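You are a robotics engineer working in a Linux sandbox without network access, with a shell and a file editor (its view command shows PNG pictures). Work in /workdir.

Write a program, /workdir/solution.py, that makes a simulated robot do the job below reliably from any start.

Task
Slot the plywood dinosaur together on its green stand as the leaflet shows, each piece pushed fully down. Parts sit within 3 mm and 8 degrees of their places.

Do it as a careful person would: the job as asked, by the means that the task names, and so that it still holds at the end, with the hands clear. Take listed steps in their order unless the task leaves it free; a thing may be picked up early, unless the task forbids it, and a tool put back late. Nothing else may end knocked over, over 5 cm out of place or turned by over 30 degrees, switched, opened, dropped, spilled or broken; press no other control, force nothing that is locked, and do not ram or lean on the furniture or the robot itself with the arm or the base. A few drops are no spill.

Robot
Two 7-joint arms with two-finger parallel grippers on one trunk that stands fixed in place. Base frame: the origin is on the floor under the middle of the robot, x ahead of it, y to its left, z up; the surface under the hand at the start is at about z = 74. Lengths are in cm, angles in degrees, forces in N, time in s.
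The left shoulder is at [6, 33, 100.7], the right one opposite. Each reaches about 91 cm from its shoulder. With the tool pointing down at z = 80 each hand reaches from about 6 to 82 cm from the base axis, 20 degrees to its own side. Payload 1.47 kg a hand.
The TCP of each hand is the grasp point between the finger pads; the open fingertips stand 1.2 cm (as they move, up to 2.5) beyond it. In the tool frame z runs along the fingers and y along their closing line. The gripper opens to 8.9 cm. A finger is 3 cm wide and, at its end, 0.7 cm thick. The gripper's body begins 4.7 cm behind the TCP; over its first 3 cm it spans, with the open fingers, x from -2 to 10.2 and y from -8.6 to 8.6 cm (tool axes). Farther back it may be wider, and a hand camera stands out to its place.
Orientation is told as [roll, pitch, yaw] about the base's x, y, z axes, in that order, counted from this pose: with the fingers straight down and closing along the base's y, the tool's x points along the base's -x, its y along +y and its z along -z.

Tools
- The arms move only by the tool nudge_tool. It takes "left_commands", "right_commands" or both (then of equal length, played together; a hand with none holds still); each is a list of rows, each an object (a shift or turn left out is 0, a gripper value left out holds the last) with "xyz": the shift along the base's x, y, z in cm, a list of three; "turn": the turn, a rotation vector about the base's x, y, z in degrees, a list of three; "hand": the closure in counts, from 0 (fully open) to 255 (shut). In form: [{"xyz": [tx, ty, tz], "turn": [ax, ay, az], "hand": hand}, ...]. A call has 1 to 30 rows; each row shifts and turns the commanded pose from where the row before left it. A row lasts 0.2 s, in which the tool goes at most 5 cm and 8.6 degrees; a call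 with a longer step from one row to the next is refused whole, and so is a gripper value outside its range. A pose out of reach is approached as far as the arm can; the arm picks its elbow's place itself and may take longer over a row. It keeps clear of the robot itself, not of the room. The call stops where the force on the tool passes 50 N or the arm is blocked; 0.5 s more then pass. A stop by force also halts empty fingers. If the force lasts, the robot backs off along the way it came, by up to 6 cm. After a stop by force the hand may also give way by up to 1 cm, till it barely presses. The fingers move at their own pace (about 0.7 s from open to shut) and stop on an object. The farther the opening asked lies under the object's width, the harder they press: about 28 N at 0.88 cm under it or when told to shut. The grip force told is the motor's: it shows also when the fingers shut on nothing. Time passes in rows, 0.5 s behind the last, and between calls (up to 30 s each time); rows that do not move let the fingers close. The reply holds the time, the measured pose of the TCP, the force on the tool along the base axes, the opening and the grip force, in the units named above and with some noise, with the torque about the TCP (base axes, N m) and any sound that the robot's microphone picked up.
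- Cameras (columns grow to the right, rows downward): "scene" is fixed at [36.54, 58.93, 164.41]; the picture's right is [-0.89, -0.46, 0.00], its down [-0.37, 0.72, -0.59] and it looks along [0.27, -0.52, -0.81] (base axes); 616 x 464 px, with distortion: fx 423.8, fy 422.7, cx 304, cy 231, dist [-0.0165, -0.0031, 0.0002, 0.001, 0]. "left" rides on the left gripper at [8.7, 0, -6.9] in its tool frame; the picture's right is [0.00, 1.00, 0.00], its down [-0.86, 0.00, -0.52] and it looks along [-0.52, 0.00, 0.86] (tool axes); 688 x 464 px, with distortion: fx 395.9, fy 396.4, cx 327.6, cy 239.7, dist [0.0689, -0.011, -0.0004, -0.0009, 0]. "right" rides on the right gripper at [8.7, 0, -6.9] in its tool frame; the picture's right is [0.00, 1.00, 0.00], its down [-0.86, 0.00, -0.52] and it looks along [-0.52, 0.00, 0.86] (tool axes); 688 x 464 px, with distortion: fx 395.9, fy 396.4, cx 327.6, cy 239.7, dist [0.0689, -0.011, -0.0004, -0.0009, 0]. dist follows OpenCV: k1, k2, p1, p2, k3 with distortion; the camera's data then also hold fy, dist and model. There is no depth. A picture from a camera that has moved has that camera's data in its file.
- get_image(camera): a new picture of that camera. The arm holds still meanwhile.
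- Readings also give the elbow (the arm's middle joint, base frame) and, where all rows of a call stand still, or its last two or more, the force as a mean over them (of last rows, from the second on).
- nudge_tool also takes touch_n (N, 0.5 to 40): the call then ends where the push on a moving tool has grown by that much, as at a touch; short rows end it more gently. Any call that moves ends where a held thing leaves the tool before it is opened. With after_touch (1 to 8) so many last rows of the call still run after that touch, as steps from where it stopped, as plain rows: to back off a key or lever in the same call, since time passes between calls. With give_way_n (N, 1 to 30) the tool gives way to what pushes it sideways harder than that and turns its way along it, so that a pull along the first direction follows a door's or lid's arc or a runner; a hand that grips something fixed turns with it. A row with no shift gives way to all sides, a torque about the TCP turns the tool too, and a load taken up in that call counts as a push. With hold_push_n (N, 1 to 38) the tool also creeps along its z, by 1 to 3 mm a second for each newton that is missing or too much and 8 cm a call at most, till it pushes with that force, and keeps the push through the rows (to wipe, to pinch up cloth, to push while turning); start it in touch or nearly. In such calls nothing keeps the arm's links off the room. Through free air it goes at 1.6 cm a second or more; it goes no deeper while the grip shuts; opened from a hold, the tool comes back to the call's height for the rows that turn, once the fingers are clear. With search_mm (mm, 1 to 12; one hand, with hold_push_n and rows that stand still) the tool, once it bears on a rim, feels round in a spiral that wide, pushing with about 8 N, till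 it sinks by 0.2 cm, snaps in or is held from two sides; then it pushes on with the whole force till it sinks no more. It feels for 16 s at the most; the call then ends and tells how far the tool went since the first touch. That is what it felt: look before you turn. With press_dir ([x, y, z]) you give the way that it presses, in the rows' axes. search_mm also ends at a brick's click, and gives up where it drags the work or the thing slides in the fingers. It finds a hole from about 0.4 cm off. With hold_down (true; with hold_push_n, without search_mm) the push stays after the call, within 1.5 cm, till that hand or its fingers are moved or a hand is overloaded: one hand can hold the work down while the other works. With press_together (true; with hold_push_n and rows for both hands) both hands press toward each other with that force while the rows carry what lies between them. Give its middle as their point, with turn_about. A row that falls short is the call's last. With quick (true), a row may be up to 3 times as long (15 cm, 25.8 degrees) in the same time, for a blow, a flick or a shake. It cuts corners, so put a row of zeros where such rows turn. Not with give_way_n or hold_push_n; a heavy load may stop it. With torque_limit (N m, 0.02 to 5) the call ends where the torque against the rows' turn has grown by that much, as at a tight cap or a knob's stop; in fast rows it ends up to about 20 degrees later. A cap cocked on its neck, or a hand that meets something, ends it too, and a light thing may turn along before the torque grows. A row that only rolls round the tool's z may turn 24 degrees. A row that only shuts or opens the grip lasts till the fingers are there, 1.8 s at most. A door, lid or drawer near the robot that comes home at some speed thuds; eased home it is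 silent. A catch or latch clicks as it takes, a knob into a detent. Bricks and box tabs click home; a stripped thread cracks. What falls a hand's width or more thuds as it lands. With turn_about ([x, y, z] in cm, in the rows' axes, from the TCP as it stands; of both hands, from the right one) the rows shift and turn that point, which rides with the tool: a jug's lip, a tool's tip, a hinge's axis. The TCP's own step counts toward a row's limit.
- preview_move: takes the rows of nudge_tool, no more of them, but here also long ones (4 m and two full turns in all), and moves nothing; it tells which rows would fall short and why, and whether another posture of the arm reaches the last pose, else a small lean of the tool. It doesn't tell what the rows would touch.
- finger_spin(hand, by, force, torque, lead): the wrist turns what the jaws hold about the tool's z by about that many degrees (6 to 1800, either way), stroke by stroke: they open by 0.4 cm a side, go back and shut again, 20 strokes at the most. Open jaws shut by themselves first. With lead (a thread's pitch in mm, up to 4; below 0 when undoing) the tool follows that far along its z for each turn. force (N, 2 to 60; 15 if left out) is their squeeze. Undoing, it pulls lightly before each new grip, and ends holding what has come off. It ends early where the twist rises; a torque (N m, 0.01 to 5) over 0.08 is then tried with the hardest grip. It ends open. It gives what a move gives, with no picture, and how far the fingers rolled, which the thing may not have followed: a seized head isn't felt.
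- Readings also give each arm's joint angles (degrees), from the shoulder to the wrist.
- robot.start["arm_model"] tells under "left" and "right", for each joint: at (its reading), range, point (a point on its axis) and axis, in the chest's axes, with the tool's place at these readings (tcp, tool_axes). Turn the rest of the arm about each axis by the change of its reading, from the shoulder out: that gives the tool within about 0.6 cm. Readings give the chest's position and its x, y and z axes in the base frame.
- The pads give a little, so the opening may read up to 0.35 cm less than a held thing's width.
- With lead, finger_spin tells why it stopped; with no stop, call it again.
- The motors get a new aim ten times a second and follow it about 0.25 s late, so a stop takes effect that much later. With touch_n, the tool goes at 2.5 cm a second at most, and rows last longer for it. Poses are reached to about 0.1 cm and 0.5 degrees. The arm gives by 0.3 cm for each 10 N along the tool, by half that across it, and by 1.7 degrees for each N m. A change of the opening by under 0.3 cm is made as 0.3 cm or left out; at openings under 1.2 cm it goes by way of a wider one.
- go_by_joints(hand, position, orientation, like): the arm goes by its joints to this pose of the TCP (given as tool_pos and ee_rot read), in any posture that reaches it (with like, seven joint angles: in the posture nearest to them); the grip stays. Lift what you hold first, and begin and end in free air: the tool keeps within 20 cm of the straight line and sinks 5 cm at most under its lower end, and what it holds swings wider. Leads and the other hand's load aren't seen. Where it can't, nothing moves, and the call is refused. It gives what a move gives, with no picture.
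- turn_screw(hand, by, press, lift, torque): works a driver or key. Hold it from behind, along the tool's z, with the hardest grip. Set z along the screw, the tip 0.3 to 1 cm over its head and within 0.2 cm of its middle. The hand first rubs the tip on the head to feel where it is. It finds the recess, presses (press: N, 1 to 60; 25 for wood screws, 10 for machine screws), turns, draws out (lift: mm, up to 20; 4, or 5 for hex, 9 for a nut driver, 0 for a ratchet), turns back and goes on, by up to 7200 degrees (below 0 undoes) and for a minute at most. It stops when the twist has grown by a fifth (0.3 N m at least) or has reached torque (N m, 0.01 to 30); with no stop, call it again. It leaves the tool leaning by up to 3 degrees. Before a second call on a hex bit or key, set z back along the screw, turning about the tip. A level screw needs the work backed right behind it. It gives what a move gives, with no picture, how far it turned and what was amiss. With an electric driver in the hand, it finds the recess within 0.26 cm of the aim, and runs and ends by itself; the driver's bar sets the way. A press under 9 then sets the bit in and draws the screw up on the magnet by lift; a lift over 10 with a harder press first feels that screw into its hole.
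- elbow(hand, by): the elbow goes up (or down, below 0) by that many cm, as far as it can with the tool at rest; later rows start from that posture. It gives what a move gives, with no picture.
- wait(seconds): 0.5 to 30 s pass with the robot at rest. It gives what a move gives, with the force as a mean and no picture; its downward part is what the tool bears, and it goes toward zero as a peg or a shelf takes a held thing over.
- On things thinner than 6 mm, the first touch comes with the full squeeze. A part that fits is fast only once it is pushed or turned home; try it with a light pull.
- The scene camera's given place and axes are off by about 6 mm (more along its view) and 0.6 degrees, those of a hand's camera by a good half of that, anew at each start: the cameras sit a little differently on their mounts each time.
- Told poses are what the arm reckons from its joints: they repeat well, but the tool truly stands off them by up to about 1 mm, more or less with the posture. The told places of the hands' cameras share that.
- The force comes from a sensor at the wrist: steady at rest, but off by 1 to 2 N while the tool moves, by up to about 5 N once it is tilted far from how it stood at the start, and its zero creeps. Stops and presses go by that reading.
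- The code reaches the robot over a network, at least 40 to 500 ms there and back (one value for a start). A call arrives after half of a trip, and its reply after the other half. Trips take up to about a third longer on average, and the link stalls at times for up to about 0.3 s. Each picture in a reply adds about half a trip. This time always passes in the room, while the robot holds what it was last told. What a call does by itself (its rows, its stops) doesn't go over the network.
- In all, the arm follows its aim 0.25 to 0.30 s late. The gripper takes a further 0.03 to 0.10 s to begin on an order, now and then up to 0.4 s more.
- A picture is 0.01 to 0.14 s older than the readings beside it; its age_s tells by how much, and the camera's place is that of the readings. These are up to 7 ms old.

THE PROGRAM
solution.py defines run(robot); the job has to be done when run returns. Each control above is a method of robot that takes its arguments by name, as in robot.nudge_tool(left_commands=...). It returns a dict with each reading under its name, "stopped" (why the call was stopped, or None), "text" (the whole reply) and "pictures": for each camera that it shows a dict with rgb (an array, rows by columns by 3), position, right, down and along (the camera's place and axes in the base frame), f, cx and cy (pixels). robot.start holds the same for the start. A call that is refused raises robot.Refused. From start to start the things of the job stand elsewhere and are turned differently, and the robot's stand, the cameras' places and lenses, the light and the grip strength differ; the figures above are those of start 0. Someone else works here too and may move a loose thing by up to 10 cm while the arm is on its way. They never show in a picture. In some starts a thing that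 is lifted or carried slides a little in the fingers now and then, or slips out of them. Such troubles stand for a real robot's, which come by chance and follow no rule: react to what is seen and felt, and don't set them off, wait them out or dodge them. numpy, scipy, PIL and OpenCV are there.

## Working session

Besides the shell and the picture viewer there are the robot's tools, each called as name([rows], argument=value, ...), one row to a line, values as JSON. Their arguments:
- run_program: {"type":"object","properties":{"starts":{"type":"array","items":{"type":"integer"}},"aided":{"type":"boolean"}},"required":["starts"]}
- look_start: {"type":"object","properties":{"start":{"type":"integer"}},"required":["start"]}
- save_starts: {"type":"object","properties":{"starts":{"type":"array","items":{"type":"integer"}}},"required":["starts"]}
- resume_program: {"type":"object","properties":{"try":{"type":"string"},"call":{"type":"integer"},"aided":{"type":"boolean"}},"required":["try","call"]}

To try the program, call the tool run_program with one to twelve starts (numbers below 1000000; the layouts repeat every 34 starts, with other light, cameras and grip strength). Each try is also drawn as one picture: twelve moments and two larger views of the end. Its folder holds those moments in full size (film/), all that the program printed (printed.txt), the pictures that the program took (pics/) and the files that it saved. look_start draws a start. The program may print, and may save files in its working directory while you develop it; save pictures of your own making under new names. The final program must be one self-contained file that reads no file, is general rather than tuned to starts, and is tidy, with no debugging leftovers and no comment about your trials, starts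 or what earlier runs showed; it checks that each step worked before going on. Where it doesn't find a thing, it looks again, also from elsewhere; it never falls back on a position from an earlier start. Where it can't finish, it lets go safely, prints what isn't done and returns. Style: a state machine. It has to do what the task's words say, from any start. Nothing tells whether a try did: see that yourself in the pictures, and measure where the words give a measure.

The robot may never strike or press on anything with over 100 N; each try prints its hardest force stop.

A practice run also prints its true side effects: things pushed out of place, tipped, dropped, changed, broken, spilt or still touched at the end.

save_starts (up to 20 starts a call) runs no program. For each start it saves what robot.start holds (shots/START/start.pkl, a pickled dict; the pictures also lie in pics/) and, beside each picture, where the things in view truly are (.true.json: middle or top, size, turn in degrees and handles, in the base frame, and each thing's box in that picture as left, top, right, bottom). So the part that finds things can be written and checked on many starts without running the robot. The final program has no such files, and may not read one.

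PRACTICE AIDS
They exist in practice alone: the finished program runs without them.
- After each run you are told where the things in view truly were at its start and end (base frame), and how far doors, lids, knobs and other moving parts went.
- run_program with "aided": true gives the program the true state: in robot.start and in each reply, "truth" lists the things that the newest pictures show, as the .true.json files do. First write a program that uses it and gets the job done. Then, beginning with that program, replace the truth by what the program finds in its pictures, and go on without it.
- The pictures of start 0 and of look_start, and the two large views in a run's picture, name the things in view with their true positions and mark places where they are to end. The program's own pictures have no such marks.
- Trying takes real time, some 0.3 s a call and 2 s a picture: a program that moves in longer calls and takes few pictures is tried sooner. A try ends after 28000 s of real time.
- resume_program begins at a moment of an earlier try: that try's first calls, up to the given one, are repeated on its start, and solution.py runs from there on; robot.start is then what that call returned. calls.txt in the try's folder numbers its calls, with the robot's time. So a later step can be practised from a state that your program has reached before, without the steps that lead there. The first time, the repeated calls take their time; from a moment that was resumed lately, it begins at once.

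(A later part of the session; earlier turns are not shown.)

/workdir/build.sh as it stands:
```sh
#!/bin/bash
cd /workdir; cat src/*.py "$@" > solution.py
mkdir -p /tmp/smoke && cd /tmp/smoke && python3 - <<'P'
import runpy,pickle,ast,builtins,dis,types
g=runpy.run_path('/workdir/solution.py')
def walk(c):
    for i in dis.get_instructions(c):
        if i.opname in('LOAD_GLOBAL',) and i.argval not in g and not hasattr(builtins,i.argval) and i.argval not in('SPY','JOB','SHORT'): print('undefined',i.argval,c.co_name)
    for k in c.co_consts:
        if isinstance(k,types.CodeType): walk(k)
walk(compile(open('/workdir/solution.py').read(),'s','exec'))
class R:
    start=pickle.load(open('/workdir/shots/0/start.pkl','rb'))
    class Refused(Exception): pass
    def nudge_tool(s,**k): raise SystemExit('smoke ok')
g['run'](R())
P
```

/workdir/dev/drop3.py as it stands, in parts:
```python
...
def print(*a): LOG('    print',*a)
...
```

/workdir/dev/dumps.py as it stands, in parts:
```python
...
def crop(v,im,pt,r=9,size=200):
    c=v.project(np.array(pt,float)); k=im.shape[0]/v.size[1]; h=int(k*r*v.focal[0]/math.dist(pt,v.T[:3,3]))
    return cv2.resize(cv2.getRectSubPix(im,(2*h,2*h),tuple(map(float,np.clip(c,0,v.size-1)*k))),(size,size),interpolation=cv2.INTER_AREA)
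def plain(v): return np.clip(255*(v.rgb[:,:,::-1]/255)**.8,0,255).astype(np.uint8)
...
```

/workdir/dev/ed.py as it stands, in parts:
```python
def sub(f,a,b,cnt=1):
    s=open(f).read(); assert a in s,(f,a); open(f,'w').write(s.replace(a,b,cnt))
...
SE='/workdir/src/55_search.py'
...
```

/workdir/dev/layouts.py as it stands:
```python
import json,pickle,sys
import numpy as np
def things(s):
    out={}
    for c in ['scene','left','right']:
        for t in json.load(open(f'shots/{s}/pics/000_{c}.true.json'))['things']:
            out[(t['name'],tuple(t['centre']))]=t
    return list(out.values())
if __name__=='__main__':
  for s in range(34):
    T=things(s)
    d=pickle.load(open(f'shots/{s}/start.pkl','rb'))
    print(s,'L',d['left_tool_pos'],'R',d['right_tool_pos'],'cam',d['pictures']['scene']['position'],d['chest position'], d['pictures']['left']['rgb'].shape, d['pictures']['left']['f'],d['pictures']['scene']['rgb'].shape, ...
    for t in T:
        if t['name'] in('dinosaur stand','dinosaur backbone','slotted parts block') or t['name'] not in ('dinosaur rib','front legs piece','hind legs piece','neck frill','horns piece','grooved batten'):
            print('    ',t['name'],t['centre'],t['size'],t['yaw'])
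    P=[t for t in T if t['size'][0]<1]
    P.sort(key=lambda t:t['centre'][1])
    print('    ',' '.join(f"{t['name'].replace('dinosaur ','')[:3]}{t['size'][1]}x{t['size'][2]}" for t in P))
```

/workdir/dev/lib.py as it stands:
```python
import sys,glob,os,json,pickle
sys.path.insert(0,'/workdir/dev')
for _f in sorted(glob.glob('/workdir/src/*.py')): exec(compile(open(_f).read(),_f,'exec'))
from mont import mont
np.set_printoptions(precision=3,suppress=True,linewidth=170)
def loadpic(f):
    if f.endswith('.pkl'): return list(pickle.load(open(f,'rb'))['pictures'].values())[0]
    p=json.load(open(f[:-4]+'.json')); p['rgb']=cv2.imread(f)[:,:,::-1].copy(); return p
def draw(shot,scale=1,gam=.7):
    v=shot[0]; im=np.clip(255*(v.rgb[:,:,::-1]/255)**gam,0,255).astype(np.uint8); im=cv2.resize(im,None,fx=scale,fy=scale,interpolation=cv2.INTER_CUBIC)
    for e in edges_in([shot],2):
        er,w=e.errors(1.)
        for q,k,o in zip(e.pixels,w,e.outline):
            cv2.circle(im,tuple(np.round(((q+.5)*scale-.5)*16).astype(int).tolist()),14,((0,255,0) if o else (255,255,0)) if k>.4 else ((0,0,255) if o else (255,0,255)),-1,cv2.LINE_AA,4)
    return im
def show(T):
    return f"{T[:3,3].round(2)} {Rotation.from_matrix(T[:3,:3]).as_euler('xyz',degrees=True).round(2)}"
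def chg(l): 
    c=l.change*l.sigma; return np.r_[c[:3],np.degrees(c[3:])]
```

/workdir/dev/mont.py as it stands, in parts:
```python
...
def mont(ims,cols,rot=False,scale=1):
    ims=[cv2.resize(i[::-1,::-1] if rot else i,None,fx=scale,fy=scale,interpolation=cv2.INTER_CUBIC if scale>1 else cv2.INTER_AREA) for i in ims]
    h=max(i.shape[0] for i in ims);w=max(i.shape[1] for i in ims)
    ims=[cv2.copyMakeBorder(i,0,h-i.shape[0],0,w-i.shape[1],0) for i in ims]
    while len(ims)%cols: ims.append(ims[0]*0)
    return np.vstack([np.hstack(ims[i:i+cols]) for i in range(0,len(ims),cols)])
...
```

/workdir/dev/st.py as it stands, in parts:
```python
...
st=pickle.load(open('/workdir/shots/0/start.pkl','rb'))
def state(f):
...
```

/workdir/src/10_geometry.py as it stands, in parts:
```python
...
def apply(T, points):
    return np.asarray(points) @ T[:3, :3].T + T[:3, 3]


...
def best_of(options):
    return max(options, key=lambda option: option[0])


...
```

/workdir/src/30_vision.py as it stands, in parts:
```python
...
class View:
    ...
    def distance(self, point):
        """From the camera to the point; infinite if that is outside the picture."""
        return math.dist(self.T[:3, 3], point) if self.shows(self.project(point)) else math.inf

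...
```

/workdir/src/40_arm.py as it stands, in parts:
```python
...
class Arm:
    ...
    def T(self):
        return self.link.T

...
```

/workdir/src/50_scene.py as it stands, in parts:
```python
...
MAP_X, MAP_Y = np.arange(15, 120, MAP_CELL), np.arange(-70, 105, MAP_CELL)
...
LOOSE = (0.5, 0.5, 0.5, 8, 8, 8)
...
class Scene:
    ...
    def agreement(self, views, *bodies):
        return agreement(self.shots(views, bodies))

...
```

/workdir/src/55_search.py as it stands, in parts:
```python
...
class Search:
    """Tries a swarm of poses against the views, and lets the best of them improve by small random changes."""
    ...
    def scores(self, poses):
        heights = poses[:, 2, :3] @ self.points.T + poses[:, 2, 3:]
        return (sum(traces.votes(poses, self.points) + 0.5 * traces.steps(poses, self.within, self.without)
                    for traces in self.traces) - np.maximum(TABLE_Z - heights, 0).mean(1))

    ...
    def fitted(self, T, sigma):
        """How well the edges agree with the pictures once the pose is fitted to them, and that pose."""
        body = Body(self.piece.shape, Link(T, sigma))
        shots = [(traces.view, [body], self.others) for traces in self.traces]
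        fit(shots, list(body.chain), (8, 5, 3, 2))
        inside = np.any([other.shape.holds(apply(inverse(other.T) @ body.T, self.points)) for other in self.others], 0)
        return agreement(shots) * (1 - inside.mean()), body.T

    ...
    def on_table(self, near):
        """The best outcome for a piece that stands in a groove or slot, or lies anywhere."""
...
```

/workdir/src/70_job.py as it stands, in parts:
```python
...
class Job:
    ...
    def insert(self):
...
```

```bash
cd /workdir && cat src/60_plan.py; cat dev/hook.py dev/drop3.py dev/ed.py dev/st.py
```

```text
# ---------------------------------------------------------------- planning

HEADROOM, LEEWAY, SAG, STANDOFF = 3.0, 2.0, 6.0, 5.0
HAND_CLOUD = np.vstack([apply(body.T, body.shape.points[::4]) for body in hand_bodies(np.eye(4), APPROACH_OPENING)])

# The seat is the piece's pose in the holder's frame.
Plan = namedtuple("Plan", "cost piece arm grip holder seat")


def is_clear(these, those, margin):
    """Whether two sets of bodies are more than the margin apart."""
    those = [(body.shape, inverse(body.T)) for body in those]
    for body in these:
        a, T = body.shape, body.T
        for b, to_b in those:
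            a_in_b = to_b @ T
            if b.box_distance(apply(a_in_b, a.middle)) < a.radius + margin and (
                    b.is_near(apply(a_in_b, a.points), margin) or a.is_near(apply(inverse(a_in_b), b.points), margin)):
                return False
    return True


def swept(bodies, distances, direction=(0, 0, 1)):
    return [Body(body.shape, Link(pose(np.multiply(direction, by)) @ body.T)) for by in distances for body in bodies]


class Planner:
    """Finds grips and ways for one piece, or for an empty hand, among all the other things."""

    def __init__(self, scene, arms, piece=None):
        self.scene, self.arms, self.piece = scene, arms, piece
        self.obstacles = scene.bodies(without=[piece, *(other for other in scene.pieces if other.holder in arms)])
        heights = np.full((len(MAP_Y), len(MAP_X)), TABLE_Z + scene.stand.size[2], np.float32)
        self.tallest = heights.max()
        for body in self.obstacles:
            points = apply(body.T, body.shape.wall_points(LEEWAY))
            np.maximum.at(heights, map_cells(points), points[:, 2])
            if body is not scene.leaflet:
                self.tallest = max(self.tallest, points[:, 2].max())
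        self.heights = cv2.dilate(heights, np.ones((2 * round(LEEWAY / MAP_CELL) + 1,) * 2))

    # Ways

    def _cloud(self, grip):
        if grip is None:
            return HAND_CLOUD
        return np.vstack([HAND_CLOUD, apply(inverse(grip.T), self.piece.shape.points[::3])])

    def route(self, arm, start, target, grip=None):
        """Poses from over the start to over the target, clear of what stands below; None if there is no such way.
        A piece is carried low. An empty hand stays over the tallest piece where it reaches that high."""
        cloud, way = self._cloud(grip), arm.way(start, target)
        needs = np.array([(self.heights[map_cells(points)] - points[:, 2]).max() for points in (apply(T, cloud) for T in way)])
        needs = cv2.dilate(needs[None], np.ones((1, 3)))[0]
        needs = np.minimum(np.maximum.accumulate(needs), np.maximum.accumulate(needs[::-1])[::-1])
        poses = []
        for T, need in zip(way, needs):
            wish = need if grip else max(need, self.tallest - apply(T, cloud)[:, 2].min())
            lifts = np.maximum(np.linspace(wish + HEADROOM, need + HEADROOM / 3, 8), 0)
            poses.append(next(filter(arm.reaches, (shift(z=lift) @ T for lift in lifts)), None))
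            if poses[-1] is None:
                return None
        return poses

    def lift_for_swing(self, T, grip=None):
        """How much higher the tool has to be to begin or end a move by joints."""
        return max(0, self.tallest + SAG - apply(T, self._cloud(grip))[:, 2].min())

    def aloft(self, arm, T, grip=None):
        T = shift(z=self.lift_for_swing(T, grip)) @ T
        inward = (arm.shoulder - T[:3, 3]) * (1, 1, 0)
        nearer = (pose(inward * share) @ T for share in np.arange(0, 0.5, 0.01))
        return next((T for T in nearer if arm.stretch(T)[0] < LONGEST_STRETCH - 1), T)

    def clear_spots(self):
        """Points of the table between the bases, those first that are farthest from everything."""
        taken = np.vstack([apply(body.T, body.shape.points[::5]) for body in self.obstacles])
        spots = np.vstack([np.linspace(a.link.T[:3, 3], b.link.T[:3, 3], 20)
                           for a, b in itertools.combinations(self.scene.bases, 2)])
        return spots[np.argsort(-np.linalg.norm((spots[:, None] - taken)[..., :2], axis=-1).min(1))]

    # Standing a piece in a slot or groove

    def is_free(self, T, opening):
        """Whether the hand can come straight down to the pose T, and leave it."""
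        return is_clear(swept(hand_bodies(T, opening), (0, 1.5, 3.5)), self.obstacles, 0.2)

    def transfer(self, holds, source, holder, seat):
        """The best of the holds (arm and grip) to bring the piece to its seat with.
        Source is the pose at which the piece has to be picked up first, if it has to."""
        def ends(plan):
            return [T @ plan.grip.T for T in (source, holder.link.T @ plan.seat) if T is not None]

        plans = [Plan(grip.cost, self.piece, arm, grip, holder, seat @ way) for arm, grip in holds for way in self.piece.turns]
        plans = [plan._replace(cost=plan.cost + sum(map(plan.arm.strain, ends(plan))))
                 for plan in plans if all(map(plan.arm.reaches, ends(plan)))]
        for plan in by_cost(plans):
            *starts, end = ends(plan)
            if (self.is_free(end, RELEASE_OPENING) and all(self.is_free(T, APPROACH_OPENING) for T in starts)
                    and self.route(plan.arm, ends(plan)[0], end, plan.grip)):
                return plan
        return None

    def top_holds(self):
        return list(itertools.product(self.arms, top_grips(self.piece)))

    def direct(self, holds, source=None):
        holds = [(arm, grip) for arm, grip in holds if is_centred(grip, self.piece)]
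        return self.transfer(holds, source, self.scene.stand, self.piece.goal)

    def relay(self, holds, source=None):
        """A way to stand the piece in a free groove, from which it can go onto the dinosaur."""
        holds = [(arm, grip) for arm, grip in holds if is_from_above(grip)]
        options = []
        for base, seat in self.scene.parking_places(self.piece):
            T = base.link.T @ seat
            way_in = swept([Body(self.piece.shape, Link(T))], (2, 6, 10))
            if holds and is_clear(way_in, self.obstacles, 0.5) and not self.is_under_backbone(T, margin=1.2):
                first = self.transfer(holds, source, base, seat)
                second = first and self.direct(self.top_holds(), T)
                if second:
                    options.append(first._replace(cost=first.cost + second.cost))
        return next(iter(by_cost(options)), None)

    def is_under_backbone(self, T, margin):
        """Whether the piece, standing at T, could not be lifted out past the mounted backbone."""
        fingers = finger_bodies(T @ by_cost(top_grips(self.piece))[0].T, APPROACH_OPENING)
        way_out = swept([Body(self.piece.shape, Link(T))], (0, 4, 8)) + fingers
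        return not is_clear(way_out, [self.scene.as_mounted(self.scene.backbone)], margin)

    # Taking up a loose piece and passing it to the other hand

    def rescues(self, tried):
        """Arm, grip and the way out for the piece as it lies, the best first; last those near what was tried."""
        piece, options = self.piece, []
        knob = (0, piece.shape.high[1] - 1, 0)
        farthest = max(apply(body.T, body.shape.points)[:, 0].max() for body in self.scene.bodies())
        for extra, grips in ((0, top_grips), (1, face_grips), (3, edge_grips)):
            for grip in grips(piece):
                T = piece.T @ grip.T
                lean = math.degrees(math.acos(np.clip(-T[2, 2], -1, 1)))
                for arm in self.arms:
                    if lean < 65 and arm.reaches(T, spare=0.5):
                        camera = apply(T, (11, 0, -7))
                        beyond_known = max(0, camera[0] - farthest - (camera[2] - TABLE_Z) / 3)
                        on_knob = not is_centred(grip, piece) and math.dist(apply(grip.T, (0, 0, TIP)), knob) < 3.5
                        repeats = sum(off < 2 and askew < 30 for off, askew in (gap(T, other) for other in tried))
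                        cost = grip.cost + extra + (lean / 35) ** 2 + arm.strain(T) + beyond_known / 2
                        options.append((cost + 2 * on_knob + 3 * repeats, arm, grip))
        for _, arm, grip in by_cost(options):
            way_out = self._way_out(arm, grip) if self._can_get_at(arm, grip) else None
            if way_out is not None:
                yield arm, grip, way_out

    def _can_get_at(self, arm, grip):
        T = self.piece.T @ grip.T @ shift(z=tip_length(grip.width) - tip_length(grip.opening))
        hand, before = hand_bodies(T @ shift(z=-0.4), grip.opening), T @ shift(z=-STANDOFF)
        way_in = swept(hand, (0, 2), -T[:3, 2]) + swept(hand_bodies(before, grip.opening), (0, 3, 7))
        return (min(apply(body.T, body.shape.points)[:, 2].min() for body in hand) > TABLE_Z + 0.1
                and is_clear(hand_bodies(T, grip.opening), [self.piece], 0.3)
                and is_clear(way_in, self.obstacles, 0.15) and self.route(arm, before, before))

    def _way_out(self, arm, grip):
        """A shift that frees the piece from whatever it lies under or sticks in, so that it can be raised."""
        T = self.piece.T @ grip.T
        back, upward = -T[:3, 2], np.array([0, 0, 1])
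        own_top = [(self.piece.T[:3, 1], 4)] * bool(self.piece.T[2, 1] > 0.6)
        sideways = [(turn("z", bearing(back) + angle)[:3, 0] + 0.3 * upward, length)
                    for length in (5, 10) for angle in (0, 45, -45, 90, -90, 135, -135, 180)]
        moving = [self.piece, *hand_bodies(T, grip.width)]
        for direction, length in [*own_top, (upward, 3), (back, 5), *sideways]:
            out = pose(direction * length) @ T
            way = swept(moving, np.arange(1, length), direction) + swept(swept(moving, [length], direction), range(0, 14, 2))
            if arm.reaches(out) and is_clear(way, self.obstacles, -0.15) and self.route(arm, out, out, grip):
                return direction * length
        return None

    def second_grip(self, giver, taker):
        """How the other hand takes the held piece: so that it can stand it up, or else so that its top is free."""
        piece = self.piece
        there = hand_bodies(giver.T, giver.opening) + swept(hand_bodies(giver.T, giver.opening + 1), (0, 3), -giver.T[:3, 2])

        def fits(grip):
            T = piece.T @ grip.T
            return is_clear(swept(hand_bodies(T, grip.opening + 0.6), (0, 2, 5), -T[:3, 2]), there, 0.4)

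        for grips in (top_grips, face_grips):
            holds = [(taker, grip) for grip in by_cost(filter(is_from_above, grips(piece)))[:300] if fits(grip)]
            plan = self.direct(holds) or self.relay(holds)
            if plan:
                return plan.grip
        top = hand_bodies(by_cost(top_grips(piece))[0].T, APPROACH_OPENING)
        return next((grip for grip in by_cost(face_grips(piece))
                     if abs(grip.T[1, 2]) < 0.6 and is_clear(hand_bodies(grip.T, grip.opening), top, 0.6) and fits(grip)), None)

    def meetings(self, giver, taker, grip):
        """Poses of the piece, high over the table, at which both hands reach it with ease."""
        held = Grip(0, inverse(self.piece.link.T))
        between = (giver.shoulder + taker.shoulder) / 2
        place = shift(between[0] + 48, between[1] + 4, TABLE_Z)
        options = []
        for attitude in Rotation.from_quat(np.random.default_rng(0).normal(size=(3000, 4))).as_matrix():
            T = place @ pose(rot=attitude) @ pose(-self.piece.shape.middle)
            cost = sum(3 * math.dist((T @ hold.T)[:3, 2], (0.3, -0.65 * arm.sign, -0.7)) ** 2
                       for arm, hold in ((giver, held), (taker, grip)))
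            options.append((cost, T))
        meetings = []
        for cost, T in by_cost(options)[:150]:
            T = shift(z=max(self.lift_for_swing(T @ hold.T, hold) for hold in (held, grip))) @ T
            if giver.reaches(T @ held.T, 2) and all(taker.reaches(T @ grip.T @ shift(z=z), 2) for z in (0, -12)):
                meetings.append((cost + giver.strain(T @ held.T) + taker.strain(T @ grip.T), T))
        return [T for _, T in by_cost(meetings)]

# ======== dev hook
import pickle, time, traceback
np.set_printoptions(precision=2,suppress=True,linewidth=200)
_log=open('log.txt','w')
import re
def LOG(*a): _log.write(re.sub(r'np.float64|array','',' '.join(map(str,a)))+chr(10)); _log.flush()
def chg(l):
    c=l.change*l.sigma; return np.r_[c[:3],np.degrees(c[3:])]
def six(T): return np.r_[T[:3,3],np.degrees(rot_vector(T[:3,:3]))]
class Spy:
    def __init__(s,r): s.r=r; s.start=r.start; s.Refused=r.Refused; s.n=0; s.t=0; s.truth={}; s.last=None
    def __getattr__(s,name):
        def f(**k):
            try: rep=getattr(s.r,name)(**k)
            except s.Refused as e: LOG('      # refused',name,str(e)[:200],np.round(k.get('position',0))); raise
            s.n+=1; s.t=rep.get('time_s',s.t); s.last=rep
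            extra=[l for l in rep['text'].split('\n') if l and not l.startswith(('left_','right_','time_s','chest','every row')) and 'joints allow' not in l and 'changed by as much' not in l]
            if extra and name!='get_image': LOG('      #',s.n,name,' | '.join(extra)[:400])
            for t in rep.get('truth') or []:
                key=(t['name'],tuple(t['size']),t['centre'][1]>20 if 'block' in t['name'] else 0); o=s.truth.get(key)
                if o and any(w in t['name'] for w in('stand','block','batten')) and (math.dist(o['centre'],t['centre'])>.25 or abs(o['yaw']-t['yaw'])>1.5): LOG('   !!! MOVED',s.n,t['name'],o['centre'],o['yaw'],'->',t['centre'],t['yaw'])
                elif o and t.get('tilt',0)>8 and math.dist(o['centre'],t['centre'])>.25: LOG('   !!! TILTED',s.n,t)
                s.truth[key]=t
            return rep
        return f
def draw(shot,scale=1,gam=.7):
    v=shot[0]; im=np.clip(255*(v.rgb[:,:,::-1]/255)**gam,0,255).astype(np.uint8); im=cv2.resize(im,None,fx=scale,fy=scale,interpolation=cv2.INTER_CUBIC)
    for e in edges_in([shot],2):
        er,w=e.errors(1.)
        for q,k,o in zip(e.pixels,w,e.outline):
            cv2.circle(im,tuple(np.round(((q+.5)*scale-.5)*16).astype(int).tolist()),12,((0,255,0) if o else (255,255,0)) if k>.4 else ((0,0,255) if o else (255,0,255)),-1,cv2.LINE_AA,4)
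    return im
def after(cls,name):
    def deco(g):
        old=getattr(cls,name)
        def new(*a,**k):
            r=old(*a,**k); g(r,*a,**k); return r
        new.__name__=name; setattr(cls,name,new)
    return deco
@after(Arm,'look')
def _(v,arm): v.name=f'{SPY.n:03d}_{arm.side}'
@after(Scene,'refit')
def _(r,sc,views,base,held=None,**k):
    LOG('    refit',[v.name for v in views],base.name,round(r,2),chg(base.link),*[('cam',chg(v.chain[0])) for v in views[1:]])
    if held: LOG('      held',[round(sc.agreement([v],held),2) for v in views],chg(held.link))
    for v in views: cv2.imwrite(f'ov_{v.name}.jpg',draw(sc.shots([v],sc.group(base)+[held]*bool(held))[0],1.25),[cv2.IMWRITE_JPEG_QUALITY,80])
@after(Scene,'refit_piece')
def _(r,sc,views,p):
    LOG('    refit_piece',[v.name for v in views],[round(sc.agreement([v],p),2) for v in views],chg(p.link))
    for v in views: cv2.imwrite(f'ov_{v.name}.jpg',draw(sc.shots([v],[p])[0],1.25),[cv2.IMWRITE_JPEG_QUALITY,80])
@after(Scene,'find_base')
def _(r,sc,views,base): LOG('    find_base',base.name,r,np.array(base.place))
@after(Scene,'find_leaflet')
def _(r,sc,views):
    LOG('    find_leaflet',sc.leaflet.found or 'NOTE no leaflet',np.array(sc.leaflet.place),round(sc.agreement(views,sc.leaflet),2))
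    cv2.imwrite(f'ov_leaflet.jpg',draw(sc.shots([views[4]],[sc.leaflet])[0],1.25))
@after(Scene,'find_stored')
def _(r,sc,views,p): LOG('    find_stored',p.name,p.holder and (p.holder.name,p.T[:3,3],round(sc.agreement(views,p),2)))
@after(Scene,'forget_missing')
def _(r,sc,views,ps): LOG('    seen',np.array([sc.agreement(views,p) for p in ps if p.holder or p in r]),*(['NOTE missing']+[p.name for p in r] if r else []))
def truth_of(p):
    w,h=(p.shape.high-p.shape.low)[:2]
    return min((t for t in SPY.truth.values() if min(t['size'])<1),key=lambda t:abs(max(t['size'][:2])-w)+abs(t['size'][2]-h),default=dict(centre=[0,0,0],tilt=0))
@after(Scene,'note_found')
def _(r,sc,p,T): t=truth_of(p); LOG('    NOTE found',p.name,p.holder.name,p.middle.round(0),'tilt',t['tilt'],'err',round(math.dist(p.middle,t['centre']),1))
@after(Search,'on_table')
def _(r,se,near): LOG('    search',round(r[0],2),apply(r[1],se.piece.shape.middle),truth_of(se.piece)['centre'])
@after(Search,'in_hand')
def _(r,se,sg): LOG('    NOTE in_hand search',round(r[0],2),'vs',[round(se.scene.agreement([t.view],se.piece),2) for t in se.traces]); save(JOB,f'{SPY.n:04d}_inhand',[t.view.raw for t in se.traces])
@after(Scene,'find_in_hand')
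def _(r,sc,views,p):
    e=math.dist(p.middle,truth_of(p)['centre']) if SPY.truth else 0
    if r>.6 or e>.4: LOG('    NOTE slid',p.name,round(r,1),'err',round(e,1))
@after(Job,'take_stock')
def _(r,j): LOG('    mounts',[chg(a.mount_error) for a in j.arms],[np.array(b.place) for b in j.scene.bases])
def gtxt(g): return f'w{g.width:.1f} at {apply(g.T,(0,0,2))[:2].round(1)} dir {g.T[:3,2].round(1)}'
def showplan(r,j):
    p=j.plan
    if r in(j.pick,j.carry): LOG('  PLAN',p.piece.name,p.arm.side,p.holder.name,'cost',round(p.cost,1),gtxt(p.grip))
after(Job,'choose')(showplan); after(Job,'choose_seat')(showplan)
@after(Arm,'grasp')
def _(r,a,w): LOG('    grasp',a.side,round(w,2),a.opening,SPY.last[a.side+'_wrist_force'],'lean',round(math.degrees(math.acos(min(1,-a.T[2,2])))))
@after(Job,'take')
def _(r,j,a,p,T,g):
    if STATE!='pick': LOG('    NOTE took',a.side[0],gtxt(g),'lean',round(math.degrees(math.acos(min(1,-a.T[2,2])))))
PICS=[]
@after(Arm,'look')
def _(v,a): v.raw=(a.side,SPY.last['pictures'][a.side],a.T,a.opening); PICS.append(v.raw); del PICS[:-4]
def save(j,tag,pics=()):
    S=j.scene; Hs=S.bases+[S.table,*j.arms]
    pics=[(s,dict(p,rgb=cv2.imencode('.png',np.asarray(p['rgb']))[1]),T,o) for s,p,T,o in pics]
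    pickle.dump(dict(pics=pics,white={a.side:a.white for a in j.arms},me={a.side:a.mount_error.T for a in j.arms},bases=[b.place for b in S.bases],backdrop=S.backdrop if pics else {},
        leaflet=S.leaflet.found and S.leaflet.place,pieces={p.name:(Hs.index(p.holder),p.link.T) for p in S.pieces if p.holder},lost={p.name:p.last_seen for p in S.pieces if not p.holder},truth=list(SPY.truth.values()),piece=None,
        arms=[(a.T,a.opening,a.holding) for a in j.arms],tried=j.tried),open(f'state_{tag}.pkl','wb'))
STATE=''
def _run(self):
    global STATE
    state=self.get_ready
    while state:
        t0=time.process_time(); STATE=state.__name__; LOG(f'[{SPY.n} {SPY.t:.0f}s]',STATE)
        if STATE in('gather','hand_over'): save(self,f'{SPY.n:04d}_{STATE}')
        try: state=state()
        except (Trouble,SPY.Refused) as e:
            LOG('  TROUBLE',e); LOG('      arms',[(six(a.T),a.joints,a.opening) for a in self.arms])
            if STATE=='search': save(self,f'{SPY.n:04d}_lost',[v.raw for v in self.views]+PICS)
            state=self.recover(e)
        if time.process_time()-t0>15: LOG('    cpu',round(time.process_time()-t0,1))
Job.run=_run
def run(robot):
    global SPY,JOB
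    SPY=Spy(robot); JOB=Job(SPY)
    try: JOB.run()
    except Exception: LOG(traceback.format_exc()[-1500:]); print('CRASH')
_ins=Job.insert
def insert(j):
    global SHORT
    SHORT=[]; p=j.plan
    try: return _ins(j)
    finally: LOG('    INSERT',p.piece.name,six(inverse(p.holder.link.T@p.seat)@p.piece.T),'shorts',np.array(SHORT),'NOTE'*(len(SHORT)>2))
Job.insert=insert
@after(Arm,'rise')
def _(r,a,by,**k):
    if STATE=='insert' and by<0: SHORT.append(a.T[2,3]-JOB.aim()[2,3])
import random
P_DROP={'wood':.35}; MOST_SETBACKS=4
RND=random.Random(); DONE=set(); EXTRA=[]
_print=print
def print(*a): LOG('    print',*a)
_carry=Job.carry
def carry(j):
    _,piece,arm,_,holder,_=j.plan
    if piece in DONE or RND.random()>P_DROP.get(piece.shape.colour,.45):
        DONE.add(piece); return _carry(j)
    DONE.add(piece)
    planner,grip=j.planner_for(arm); aim=shift(z=j.stroke()+HOVER)@j.aim(); route=planner.route(arm,arm.T,aim,grip)
    if not route: return _carry(j)
    rows=arm._rows(route,2.5,8)[:28]
    k=int(len(rows)*RND.random()); rows=rows[:k+2]; rows[k]['hand']=215
    LOG('    NOTE DROP',piece.name)
    SPY.nudge_tool(**{arm.side+'_commands':rows}); SPY.nudge_tool(**{arm.side+'_commands':[{'xyz':[0,0,1.5]}]*2}); arm.nudge([{'hand':255}])
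    return j.carry
Job.carry=carry
_bodies=Scene.bodies
Scene.bodies=lambda s,without=(): _bodies(s,without)+[b for b in EXTRA if b not in without]
_sd=Job.set_down
def set_down(j):
    S=j.scene; bad=j.load() or next((p for p in S.pieces if p.holder in(None,S.table)),None) or (S.unmounted() or [None])[0]
    r=_sd(j)
    if bad is None or bad.shape.colour=='wood': return r
    LOG('    NOTE GAVE UP',bad.name); S.pieces.remove(bad); j.setbacks=0
    if bad.holder: EXTRA.append(bad)
    return j.choose
Job.set_down=set_down
def sub(f,a,b,cnt=1):
    s=open(f).read(); assert a in s,(f,a); open(f,'w').write(s.replace(a,b,cnt))
def between(f,a,b,new):
    s=open(f).read(); i=s.index(a); j=s.index(b,i) if b else len(s); open(f,'w').write(s[:i]+new+s[j:])
G,PA,V,A,S,PL,J=['/workdir/src/'+n+'.py' for n in '10_geometry 20_parts 30_vision 40_arm 50_scene 60_plan 70_job'.split()]
H='/workdir/dev/hook.py'
SE='/workdir/src/55_search.py'
GR='/workdir/src/58_grips.py'
from dumps import *
import types,time
st=pickle.load(open('/workdir/shots/0/start.pkl','rb'))
def state(f):
    d=pickle.load(open(f,'rb')); j=Job(types.SimpleNamespace(start=st)); S=j.scene; Hs=S.bases+[S.table,*j.arms]
    for b,pl in zip(S.bases,d['bases']): b.put(*pl,.5); b.found=True
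    if d.get('leaflet'): S.leaflet.put(*d['leaflet'],.5); S.leaflet.found=True
    for a,(T,o,h) in zip(j.arms,d['arms']): a.link.reset(T,(0,)*6); a.opening=o; a.holding=h
    for p in list(S.pieces):
        if p.name in d['pieces']: i,T=d['pieces'][p.name]; p.attach(Hs[i],T,IN_GROOVE)
        elif p.name in d['lost']: p.last_seen=d['lost'][p.name]
        else: S.pieces.remove(p)
    V=[]
    for side,p,T,op in d['pics']:
        p=dict(p,rgb=cv2.imdecode(p['rgb'],1))
        V.append(View(p,(Link(camera_pose(p),(.06,)*6),Link(d['me'][side])),d['white'][side],finger_bodies(T,op)))
    S.backdrop=d['backdrop']; j.tried=d['tried']
    return d,j,S,V
```

```bash
cd /workdir && export OMP_NUM_THREADS=1 OPENBLAS_NUM_THREADS=1 && nproc && cat dev/t_search.py dev/t_plan.py dev/dumps.py dev/sum.py; ls runs | tail -30; ls runs/*/state_*lost.pkl
```

```text
1
from dumps import *
import time
def run(dirn,only=None):
    d,S0,V0,_=load(dirn+'/drop_00.pkl'); t0=time.time(); S0.note_backdrop(V0); print(time.time()-t0); del V0
    fallen={}; table=Base('table',S0.stand.shape,np.eye(4),(0,0,0)); ims=[]
    for f in sorted(glob.glob(dirn+'/drop_*.pkl'))[1:]:
        tag=f[14:-4].replace('/drop','')
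        d,S,V,p=load(f); S.backdrop=S0.backdrop; t=d['true']
        for q in S.pieces:
            if not q.holder and q is not p:
                q0=S0.pieces[S.pieces.index(q)]
                if q.name in fallen:
                    if fallen[q.name] is not None: q.attach(table,fallen[q.name],LOOSE)
                else: q.attach(S.bases[S0.bases.index(q0.holder)],q0.link.T,IN_GROOVE)
        t0=time.process_time(); se=Search(S,V,p); t1=time.process_time(); a,T=se.on_table(d['at']); t2=time.process_time()
        sc=se.scores(T[None])[0]; i=0; c=apply(T,p.shape.middle)
        fallen[p.name]=T if a>.3 else None
        tilt=math.degrees(math.acos(np.clip(T[2,1],-1,1))); err=math.dist(c,t['centre'])
        print(tag,p.name,len(V),f'agree {a:.2f} score {sc:.2f} rank {i} err {err:.2f} tilt {tilt:.0f}/{t["tilt"]} t {t1-t0:.1f}+{t2-t1:.1f}','<<<' if err>.4 or abs(tilt-t['tilt'])>4 else '',flush=True)
        pickle.dump(fallen,open(f[:-4].replace('drop','found')+'.pk','wb'))
        row=[crop(V[k],draw((V[k],[Body(p.shape,Link(T))],se.others),2),t['centre'],max(9,p.shape.radius),190) for k in(-1,-2)]
        ev=se.traces[-2].evidence; row.append(crop(V[-2],cv2.resize(np.uint8(np.repeat(110+140*ev[...,None],3,2)),tuple(V[-2].size)),t['centre'],max(9,p.shape.radius),190))
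        cv2.putText(row[0],tag,(2,12),0,.45,(255,255,255)); cv2.imwrite(f'view/s_{tag}.png',np.hstack(row))
for s in sys.argv[1:]: run('runs/'+s)
from lib import *
from layouts import things
import time,types
W={(9.4,14.7):'front legs',(11.6,14.8):'hind legs',(8.0,9.6):'red rib',(10.0,10.9):'orange rib',(11.4,11.8):'yellow rib',(10.8,11.3):'green rib',(9.4,10.4):'teal rib',(7.0,8.7):'blue rib',(5.6,7.7):'purple rib',(4.4,6.6):'pink rib',(9.8,8.5):'frill',(4.6,8.1):'horns',(.6,8.1):'backbone'}
LEFT=['purple rib','horns','orange rib','front legs','teal rib','red rib']; RIGHT=['green rib','pink rib','hind legs','frill','yellow rib','blue rib']
def setup(s):
    T=things(s); d=pickle.load(open(f'shots/{s}/start.pkl','rb'))
    j=Job(types.SimpleNamespace(start=d)); S=j.scene; P={p.name:p for p in S.pieces}
    tr={W.get(tuple(t['size'][1:]),t['name']):t for t in T}
    st=tr['dinosaur stand']; S.stand.put(*st['centre'][:2],st['yaw'],.5)
    b=tr['backbone']; S.bases[1].put(*b['centre'][:2],b['yaw'],.5); P['backbone'].attach(S.bases[1],S.bases[1].grooves[0]@shift(.7),IN_GROOVE)
    for base,names in zip(S.bases[2:],(LEFT,RIGHT)):
        i,t=[(i,tr[n]) for i,n in enumerate(names) if n in tr][0]
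        c=apply(shift(*t['centre'])@turn('z',t['yaw']),(-GROOVES[i],0,0)); base.put(*c[:2],t['yaw'],.5)
        for g,n in zip(base.grooves,names): P[n].attach(base,g,IN_GROOVE)
    for b in S.bases: b.found=True
    return j
if __name__=='__main__':
  for s in map(int,sys.argv[1:]) if sys.argv[1:] else range(34):
    try: j=setup(s)
    except (KeyError,IndexError): print(s,'no truth'); continue
    out=[];tm=0
    try:
      while len(out)<25:
        t=time.time()
        if j.choose()!=j.pick: break
        tm=max(tm,time.time()-t)
        p=j.plan; out.append(f"{p.piece.name[:3]}:{p.arm.side[0]}{round(math.degrees(math.acos(np.clip(-p.grip.T[1,2],-1,1))))}"+('' if p.holder is j.scene.stand else '>'+p.holder.name[:2].upper()))
        p.piece.attach(p.holder,p.seat,IN_PLACE)
    except Trouble as e: out.append('!!!'+str(e))
    print(s,' '.join(out),round(tm,1),flush=True)
from lib import *
def load(f):
    d=pickle.load(open(f,'rb')); S=Scene()
    for b,(x,y,yaw) in zip(S.bases,d['bases']): b.put(x,y,yaw,.5); b.found=True
    for p in S.pieces:
        if p.name in d['pieces']: i,T=d['pieces'][p.name]; p.attach(S.bases[i],T,IN_GROOVE)
    V=[]
    for side,p,T,op in d['pics']:
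        p=dict(p)
        if p['rgb'].ndim<3: p['rgb']=cv2.imdecode(p['rgb'],1)
        V.append(View(p,(Link(camera_pose(p),(.06,)*6),Link(d['me'][side])),d['white'][side],finger_bodies(T,op)))
    return d,S,V,next((p for p in S.pieces if p.name==d['piece']),None)
def crop(v,im,pt,r=9,size=200):
    c=v.project(np.array(pt,float)); k=im.shape[0]/v.size[1]; h=int(k*r*v.focal[0]/math.dist(pt,v.T[:3,3]))
    return cv2.resize(cv2.getRectSubPix(im,(2*h,2*h),tuple(map(float,np.clip(c,0,v.size-1)*k))),(size,size),interpolation=cv2.INTER_AREA)
def plain(v): return np.clip(255*(v.rgb[:,:,::-1]/255)**.8,0,255).astype(np.uint8)
if __name__=='__main__':
    ims=[]
    for f in sorted(glob.glob('runs/017*/drop_*.pkl')):
        if f.endswith('00.pkl'): continue
        d=pickle.load(open(f,'rb')); t=d['true']
        if t['centre'][2]<70 or (t['tilt']<3 and abs(t['foot_top_z'][0]-74.8)<.3): continue
        d,S,V,p=load(f); v=V[-2]; im=crop(v,plain(v),t['centre'],max(9,p.shape.radius),190); cv2.putText(im,f[14:-4].replace('/drop',''),(2,12),0,.45,(255,255,255)); ims.append(im)
    cv2.imwrite('view/a.png',mont(ims,8))
import sys,re,glob
for d in sorted(glob.glob(f'runs/{sys.argv[1]}*')):
    L=open(d+'/log.txt').read().split('\n'); print('==',d); cur=prev=''
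    for l in L:
        nums=[float(x) for x in re.findall(r'-?\d+\.\d*',l)]
        if 'PLAN' in l: cur=' '.join(l.split()[1:5])
        if l.startswith('['): st=re.sub(r' \d+s\]','',l[1:])
        bad=any(k in l for k in('TROUBLE','MOVED','Error','Traceback','NOTE','print Not','print All'))
        if '#' in l: bad=not any(k in l for k in('touch','thud','preview_move'))
        if ' held' in l and len(nums)>=8: bad|=min(nums[:2])<.5
        if 'refit' in l: bad|=nums[0]<.55
        if 'INSERT' in l and bad: l='INSERT '+cur+l[l.index('shorts')+6:-5]
        if 'seen [' in l: bad|=min(nums)<.5
        if 'PLAN' in l and 'stand' not in l: bad=True; l='park '+cur
        if 'find_stored' in l: bad|='None' in l or nums[-1]<.5
        if 'slipped' in l and 'DROP' in prev: bad=False
        prev=l
        if bad: print(' ',st,'|',re.sub(r'\s+',' ',l).replace('NOTE ','')[:200].strip())
    print('   end',st,cur)
013_start7
014_start4
015_start22
015_start32
015_start4
015_start7
016_start2
016_start22
016_start3
016_start5
016_start6
016_start7
016_start8
016_start9
017_start22
017_start5
017_start6
017_start7
017_start8
017_start9
018_start1
018_start13
019_start13
019_start14
020_start13
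020_start14
021_start13
021_start15
021_start24
021_start27
runs/020_start14/state_0304_lost.pkl
runs/020_start14/state_0359_lost.pkl
runs/020_start14/state_0412_lost.pkl
runs/020_start14/state_0465_lost.pkl
runs/021_start15/state_0115_lost.pkl
runs/021_start15/state_0169_lost.pkl
runs/021_start15/state_0222_lost.pkl
runs/021_start15/state_0275_lost.pkl
runs/021_start24/state_0761_lost.pkl
runs/021_start24/state_0821_lost.pkl
runs/021_start24/state_0883_lost.pkl
runs/021_start24/state_0947_lost.pkl
runs/021_start24/state_1110_lost.pkl
runs/021_start24/state_1173_lost.pkl
runs/021_start24/state_1236_lost.pkl
```

```bash
cd /workdir && export OMP_NUM_THREADS=1 OPENBLAS_NUM_THREADS=1 && python3 - <<'P'
exec(open('dev/ed.py').read())
sub(SE,"return agreement(shots) * (1 - inside.mean()), body.T","return agreement(shots) * (1 - inside.mean()) * min(1, self.scores(body.T[None])[0] / 0.3), body.T")
P
cat > dev/t_lost.py <<'P'
from st import *
for f in sys.argv[1:]:
    d,j,S,V=state(f)
    p=next(p for p in S.pieces if not p.holder); w,h=(p.shape.high-p.shape.low)[:2]
    t=min((t for t in d['truth'] if min(t['size'])<1),key=lambda t:abs(max(t['size'][:2])-w)+abs(t['size'][2]-h))
    t0=time.process_time(); se=Search(S,V[:-4],p); a,T=se.on_table(p.last_seen); pt=apply(T,p.shape.middle)
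    views=sorted(V,key=lambda v:v.distance(pt)); c=Search(S,views[:8],p); b,T2=best_of([c.fitted(T,LOOSE),c.on_table(pt)])
    print(f,p.name,round(a,2),pt.round(1),'->',round(b,2),apply(T2,p.shape.middle).round(1),'score',c.scores(T2[None]).round(2),t['centre'],t['tilt'],round(time.process_time()-t0))
P
cat dev/lib.py; python3 dev/t_lost.py runs/020_start14/state_0304_lost.pkl runs/021_start15/state_0115_lost.pkl runs/021_start24/state_0761_lost.pkl runs/021_start24/state_0883_lost.pkl runs/021_start24/state_1110_lost.pkl
```

```text
import sys,glob,os,json,pickle
sys.path.insert(0,'/workdir/dev')
for _f in sorted(glob.glob('/workdir/src/*.py')): exec(compile(open(_f).read(),_f,'exec'))
from mont import mont
np.set_printoptions(precision=3,suppress=True,linewidth=170)
def loadpic(f):
    if f.endswith('.pkl'): return list(pickle.load(open(f,'rb'))['pictures'].values())[0]
    p=json.load(open(f[:-4]+'.json')); p['rgb']=cv2.imread(f)[:,:,::-1].copy(); return p
def draw(shot,scale=1,gam=.7):
    v=shot[0]; im=np.clip(255*(v.rgb[:,:,::-1]/255)**gam,0,255).astype(np.uint8); im=cv2.resize(im,None,fx=scale,fy=scale,interpolation=cv2.INTER_CUBIC)
    for e in edges_in([shot],2):
        er,w=e.errors(1.)
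        for q,k,o in zip(e.pixels,w,e.outline):
            cv2.circle(im,tuple(np.round(((q+.5)*scale-.5)*16).astype(int).tolist()),14,((0,255,0) if o else (255,255,0)) if k>.4 else ((0,0,255) if o else (255,0,255)),-1,cv2.LINE_AA,4)
    return im
def show(T):
    return f"{T[:3,3].round(2)} {Rotation.from_matrix(T[:3,:3]).as_euler('xyz',degrees=True).round(2)}"
def chg(l): 
    c=l.change*l.sigma; return np.r_[c[:3],np.degrees(c[3:])]Traceback (most recent call last):
  File "/workdir/dev/t_lost.py", line 6, in <module>
    t0=time.process_time(); se=Search(S,V[:-4],p); a,T=se.on_table(p.last_seen); pt=apply(T,p.shape.middle)
                               ~~~~~~^^^^^^^^^^^^
  File "/workdir/src/55_search.py", line 75, in __init__
    self.traces = [Traces(view, shape.colour, self.others, scene.backdrop[shape.colour]) for view in views]
                   ~~~~~~^^^^^^^^^^^^^^^^^^^^^^^^^^^^^^^^^^^^^^^^^^^^^^^^^^^^^^^^^^^^^^^
  File "/workdir/src/55_search.py", line 29, in __init__
    known = backdrop[map_cells(eye + (ends - eye) * to_table[..., None])] & (foremost == len(bodies))
            ~~~~~~~~^^^^^^^^^^^^^^^^^^^^^^^^^^^^^^^^^^^^^^^^^^^^^^^^^^^^^
IndexError: index 180 is out of bounds for axis 1 with size 180
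```

```bash
cd /workdir && export OMP_NUM_THREADS=1 OPENBLAS_NUM_THREADS=1 && time python3 dev/t_plan.py
```

```text
0 fro:l10 hin:r10 bac:l10 ora:l0 red:l10 tea:l10 gre:r15 yel:r15 pin:r10 pur:l15 blu:r10 hor:l10 fri:r25 0.1
1 fro:l10 hin:l15 red:l10>BL bac:l10 ora:l10 red:l10 tea:l10 gre:l10 yel:l15 pin:l10 pur:l15 blu:l15 hor:l10 fri:l15 0.1
2 fro:l10 hin:r10 bac:l10 ora:l0 red:l10 tea:l10 gre:r15 yel:r15 pin:r10 pur:l0 blu:r10 hor:l10 fri:l20 0.1
3 fro:l15 hin:l15 bac:l10 ora:l15 red:l15 tea:l10 gre:l10 yel:l20 pin:l10 pur:l20 blu:l15 hor:l20 fri:l20 0.1
4 fro:l10 hin:l10 red:l10>BL gre:l10>BL bac:l10 ora:l0 red:l10 tea:l10 gre:l10 yel:l15 pin:l10 pur:l10 blu:l15 hor:l10 fri:l15 0.1
5 fro:l10 hin:r25 bac:l10 ora:l0 red:l10 tea:l10 gre:l25 yel:r45 pin:r20 pur:l15 blu:r25 hor:l10 fri:l40 0.1
6 fro:l10 hin:r10 bac:l10 ora:l0 red:l10 tea:l10 gre:r15 yel:r20 pin:r10 pur:l10 blu:r10 hor:l10 fri:l30 0.1
7 fro:l10 hin:l35 bac:l10 ora:l10 red:l10 tea:l10 gre:l20 yel:r15>BA yel:l10 pin:r20 pur:l10 blu:r15>BA blu:l10 hor:l10 fri:l40 0.7
8 fro:l10 hin:l10 bac:l10 ora:l0 red:l10 tea:l10 gre:l10 yel:l10 pin:l10 pur:l0 blu:l15 hor:l10 fri:l15 0.1
9 fro:l10 hin:r20 bac:l10 ora:l10 red:l10 tea:l10 gre:l20 yel:r50 pin:r20 pur:l15 blu:r25 hor:l10 fri:l45 0.1
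10 fro:l10 hin:r20 bac:l10 ora:l0 red:l10 tea:l10 gre:l25 yel:r45 pin:r20 pur:l10 blu:r25 hor:l10 fri:l35 0.1
11 fro:l10 hin:r10 bac:l10 ora:l0 red:l10 tea:l10 gre:l15 yel:l30 pin:r10 pur:l0 blu:r10 hor:l10 fri:l20 0.1
12 fro:l10 hin:r25 bac:l25 ora:l15 red:l15 tea:l15 gre:l20 yel:l40 pin:r10 pur:l15 blu:r25 hor:l10 fri:l30 0.1
13 fro:l10 hin:l10 red:l10>BL bac:l10 ora:l0 red:l10 tea:l10 gre:l10 yel:l10 pin:l10 pur:l0 blu:l15 hor:l10 fri:l10 0.2
14 fro:l10 hin:r20 red:l10>BL bac:l10 ora:l10 red:l10 tea:l10 gre:l35 yel:r45 pin:r10 pur:l15 blu:r20 hor:l10 fri:r15>BA fri:l10 0.4
15 fro:l10 hin:r25 bac:l10 ora:l10 red:l10 tea:l10 gre:l25 yel:r50 pin:r20 pur:l15 blu:r30 hor:l10 fri:r10>BA fri:l10 0.4
16 fro:l10 hin:l15 bac:l10 ora:l10 red:l10 tea:l10 gre:l10 yel:l15 pin:l10 pur:l15 blu:l15 hor:l10 fri:l15 0.1
17 fro:l10 hin:l10 bac:l10 ora:l0 red:l10 tea:l10 gre:l10 yel:l10 pin:l10 pur:l10 blu:l15 hor:l10 fri:l10 0.1
18 fro:l10 hin:r15 red:l10>BL bac:l10 ora:l0 red:l10 tea:l10 gre:l10 yel:r40 pin:r10 pur:l10 blu:r15 hor:l10 fri:l40 0.1
19 fro:l10 hin:r15 red:l10>BL bac:l10 ora:l0 red:l10 tea:l10 gre:l20 yel:r30 pin:r10 pur:l10 blu:r10 hor:l10 fri:r10>BA fri:l10 0.5
20 fro:l10 hin:l15 gre:l10>BL bac:l10 ora:l0 red:l10 tea:l10 gre:l10 yel:l25 pin:l10 pur:l0 blu:r25 hor:l10 fri:l15 0.1
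21 fro:l10 hin:l20 bac:l10 ora:l10 red:l10 tea:l15 gre:l15 yel:l35 pin:r20 pur:l15 blu:r25 hor:l10 fri:l20 0.1
22 fro:l15 hin:r25 bac:l10 ora:l25 red:l10>BA red:r35 tea:l10 gre:l20 yel:r40 pin:l25 pur:l0 blu:r10>BA blu:l10 hor:l10>BA hor:r35 fri:r40 1.0
23 fro:l10 hin:r15 bac:l10 ora:l0 red:l10 tea:l10 gre:l10 yel:r35 pin:r10 pur:l0 blu:r15 hor:l10 fri:l20 0.1
24 fro:l15 hin:r20 bac:l10 ora:l20 red:l30 tea:l10 gre:l20 yel:r25 pin:l20 pur:l0 blu:r25 hor:l10>BA hor:r20 fri:r20 1.6
25 fro:l10 hin:l10 red:l10>BL bac:l25 ora:l0 red:l10 tea:l10 gre:l10 yel:l30 pin:r10 pur:l10 blu:r20 hor:l10 fri:l15 0.1
26 fro:l10 hin:r15 bac:l10 ora:l0 red:l10 tea:l10 gre:l15 yel:r10>BL yel:l10 pin:r10 pur:l10 blu:r15 hor:l10 fri:l30 0.7
27 fro:l10 hin:l40 bac:l10 ora:l15 red:l10 tea:l10 gre:l15 yel:r15>BL yel:l10 pin:l10 pur:l15 blu:r15>BL blu:l15 hor:l15 fri:r10>BL fri:l15 0.6
28 fro:l10 hin:l10 bac:l10 ora:l0 red:l10 tea:l10 gre:l10 yel:l10 pin:l10 pur:l0 blu:l15 hor:l10 fri:l10 0.1
29 fro:l10 hin:l10 gre:l10>BL bac:l10 ora:l15 red:l10 tea:l10 gre:l10 yel:l20 pin:l10 pur:l20 blu:l20 hor:l15 fri:l15 0.1
30 fro:l10 hin:l10 bac:l10 ora:l0 red:l10 tea:l10 gre:l10 yel:l10 pin:l10 pur:l10 blu:l15 hor:l10 fri:l15 0.1
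31 fro:l10 hin:l15 bac:l10 ora:l10 red:l10 tea:l10 gre:l10 yel:l25 pin:l10 pur:l15 blu:l30 hor:l10 fri:l20 0.1
32 fro:l10 hin:r35 bac:l10 ora:l10 red:l10 tea:l10 gre:l20 yel:r15>BA yel:l10 pin:r15 pur:l15 blu:r15>BA blu:l10 hor:l15 fri:r10>BA fri:l10 0.8
33 fro:l10 hin:r15 gre:r10>BL bac:l10 ora:l0 red:l10 tea:l10 gre:r25 yel:r25 pin:r10 pur:l15 blu:r15 hor:l10 fri:r45 0.1
real	0m33.017s
user	0m32.830s
sys	0m0.104s
```

```bash
cd /workdir && export OMP_NUM_THREADS=1 OPENBLAS_NUM_THREADS=1 && grep -n "^MAP_X" src_v2/50_scene.py; python3 - <<'P'
exec(open('dev/ed.py').read())
sub('dev/st.py',"S.backdrop=d['backdrop']","S.backdrop={k:np.pad(v,((0,len(MAP_Y)-v.shape[0]),(0,len(MAP_X)-v.shape[1])),constant_values=True) for k,v in d['backdrop'].items()}")
P
python3 dev/t_lost.py runs/020_start14/state_0304_lost.pkl runs/021_start15/state_0115_lost.pkl runs/021_start24/state_0761_lost.pkl runs/021_start24/state_0883_lost.pkl runs/021_start24/state_1110_lost.pkl
```

```text
6:MAP_X, MAP_Y = np.arange(15, 120, MAP_CELL), np.arange(-70, 105, MAP_CELL)
runs/020_start14/state_0304_lost.pkl backbone 0.88 [50.3 14.1 78.8] -> 0.86 [50.3 14.1 78.8] score [1.24] [50.4, 14.0, 78.8] 0 23
runs/021_start15/state_0115_lost.pkl front legs 0.5 [102.2  59.6  80.4] -> 0.77 [104.2  60.8  78.8] score [0.51] [104.4, 61.0, 78.6] 98 79
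runs/021_start24/state_0761_lost.pkl yellow rib -0.0 [ 63.8 -18.3  80.7] -> 0.01 [88.9 18.6 86.3] score [0.01] [15.0, -27.0, 0.3] 90 67
runs/021_start24/state_0883_lost.pkl yellow rib -0.0 [45.5 25.1 80.7] -> 0.02 [ 35.9  14.  103.3] score [0.03] [15.0, -27.0, 0.3] 90 68
runs/021_start24/state_1110_lost.pkl horns 0.53 [68.  24.3 77.5] -> 0.42 [80.9 26.2 85.4] score [2.23] [68.1, 24.3, 76.2] 87 74
```

```bash
cd /workdir && export OMP_NUM_THREADS=1 OPENBLAS_NUM_THREADS=1 && cat > /tmp/a.py <<'P'
import sys; sys.path.insert(0,'/workdir/dev')
from st import *
f='runs/021_start24/state_1110_lost.pkl'
d,j,S,V=state(f); print(d['backdrop']['white'].shape,len(V))
c=[68.1, 24.3, 76.2]
V=sorted(V,key=lambda v:v.distance(np.array(c)))[:8]
print([round(v.distance(np.array(c))) for v in V])
cv2.imwrite('view/a.png',mont([crop(v,plain(v),c,10,260) for v in V],4))
P
python3 /tmp/a.py;  python3 dev/t_lost.py runs/021_start24/state_1173_lost.pkl runs/021_start24/state_1236_lost.pkl
```

```text
(350, 180) 26
[36, 37, 38, 39, 42, 44, 44, 44]
runs/021_start24/state_1173_lost.pkl horns 0.46 [67.8 22.7 78.9] -> 0.44 [67.8 22.8 78.8] score [2.43] [68.1, 24.3, 76.2] 87 74
runs/021_start24/state_1236_lost.pkl horns 0.45 [67.7 22.7 78.4] -> 0.41 [67.6 23.1 78. ] score [3.35] [68.1, 24.3, 76.2] 87 79
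```

View /workdir/view/a.png

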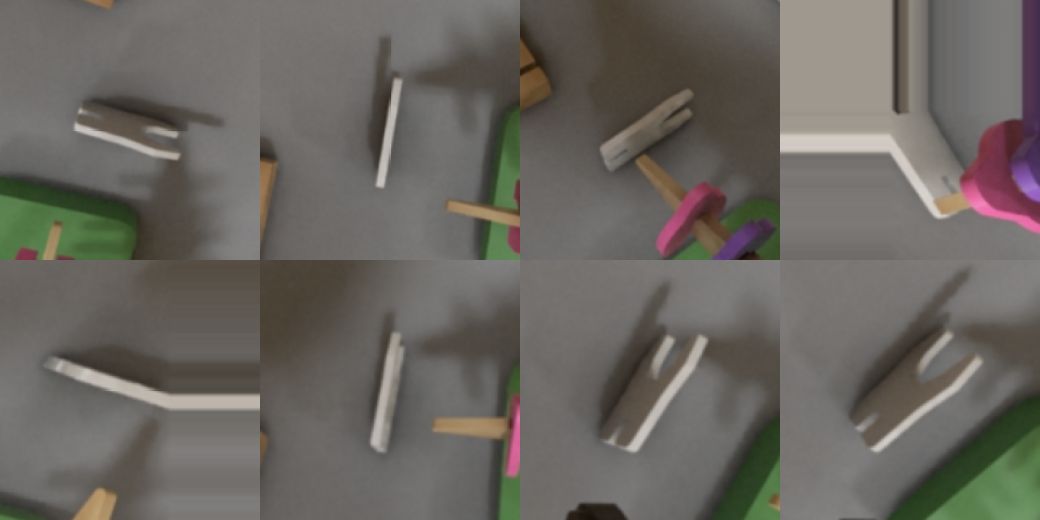

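```bash
cd /workdir && ./build.sh dev/hook.py
```

```text
smoke ok
```

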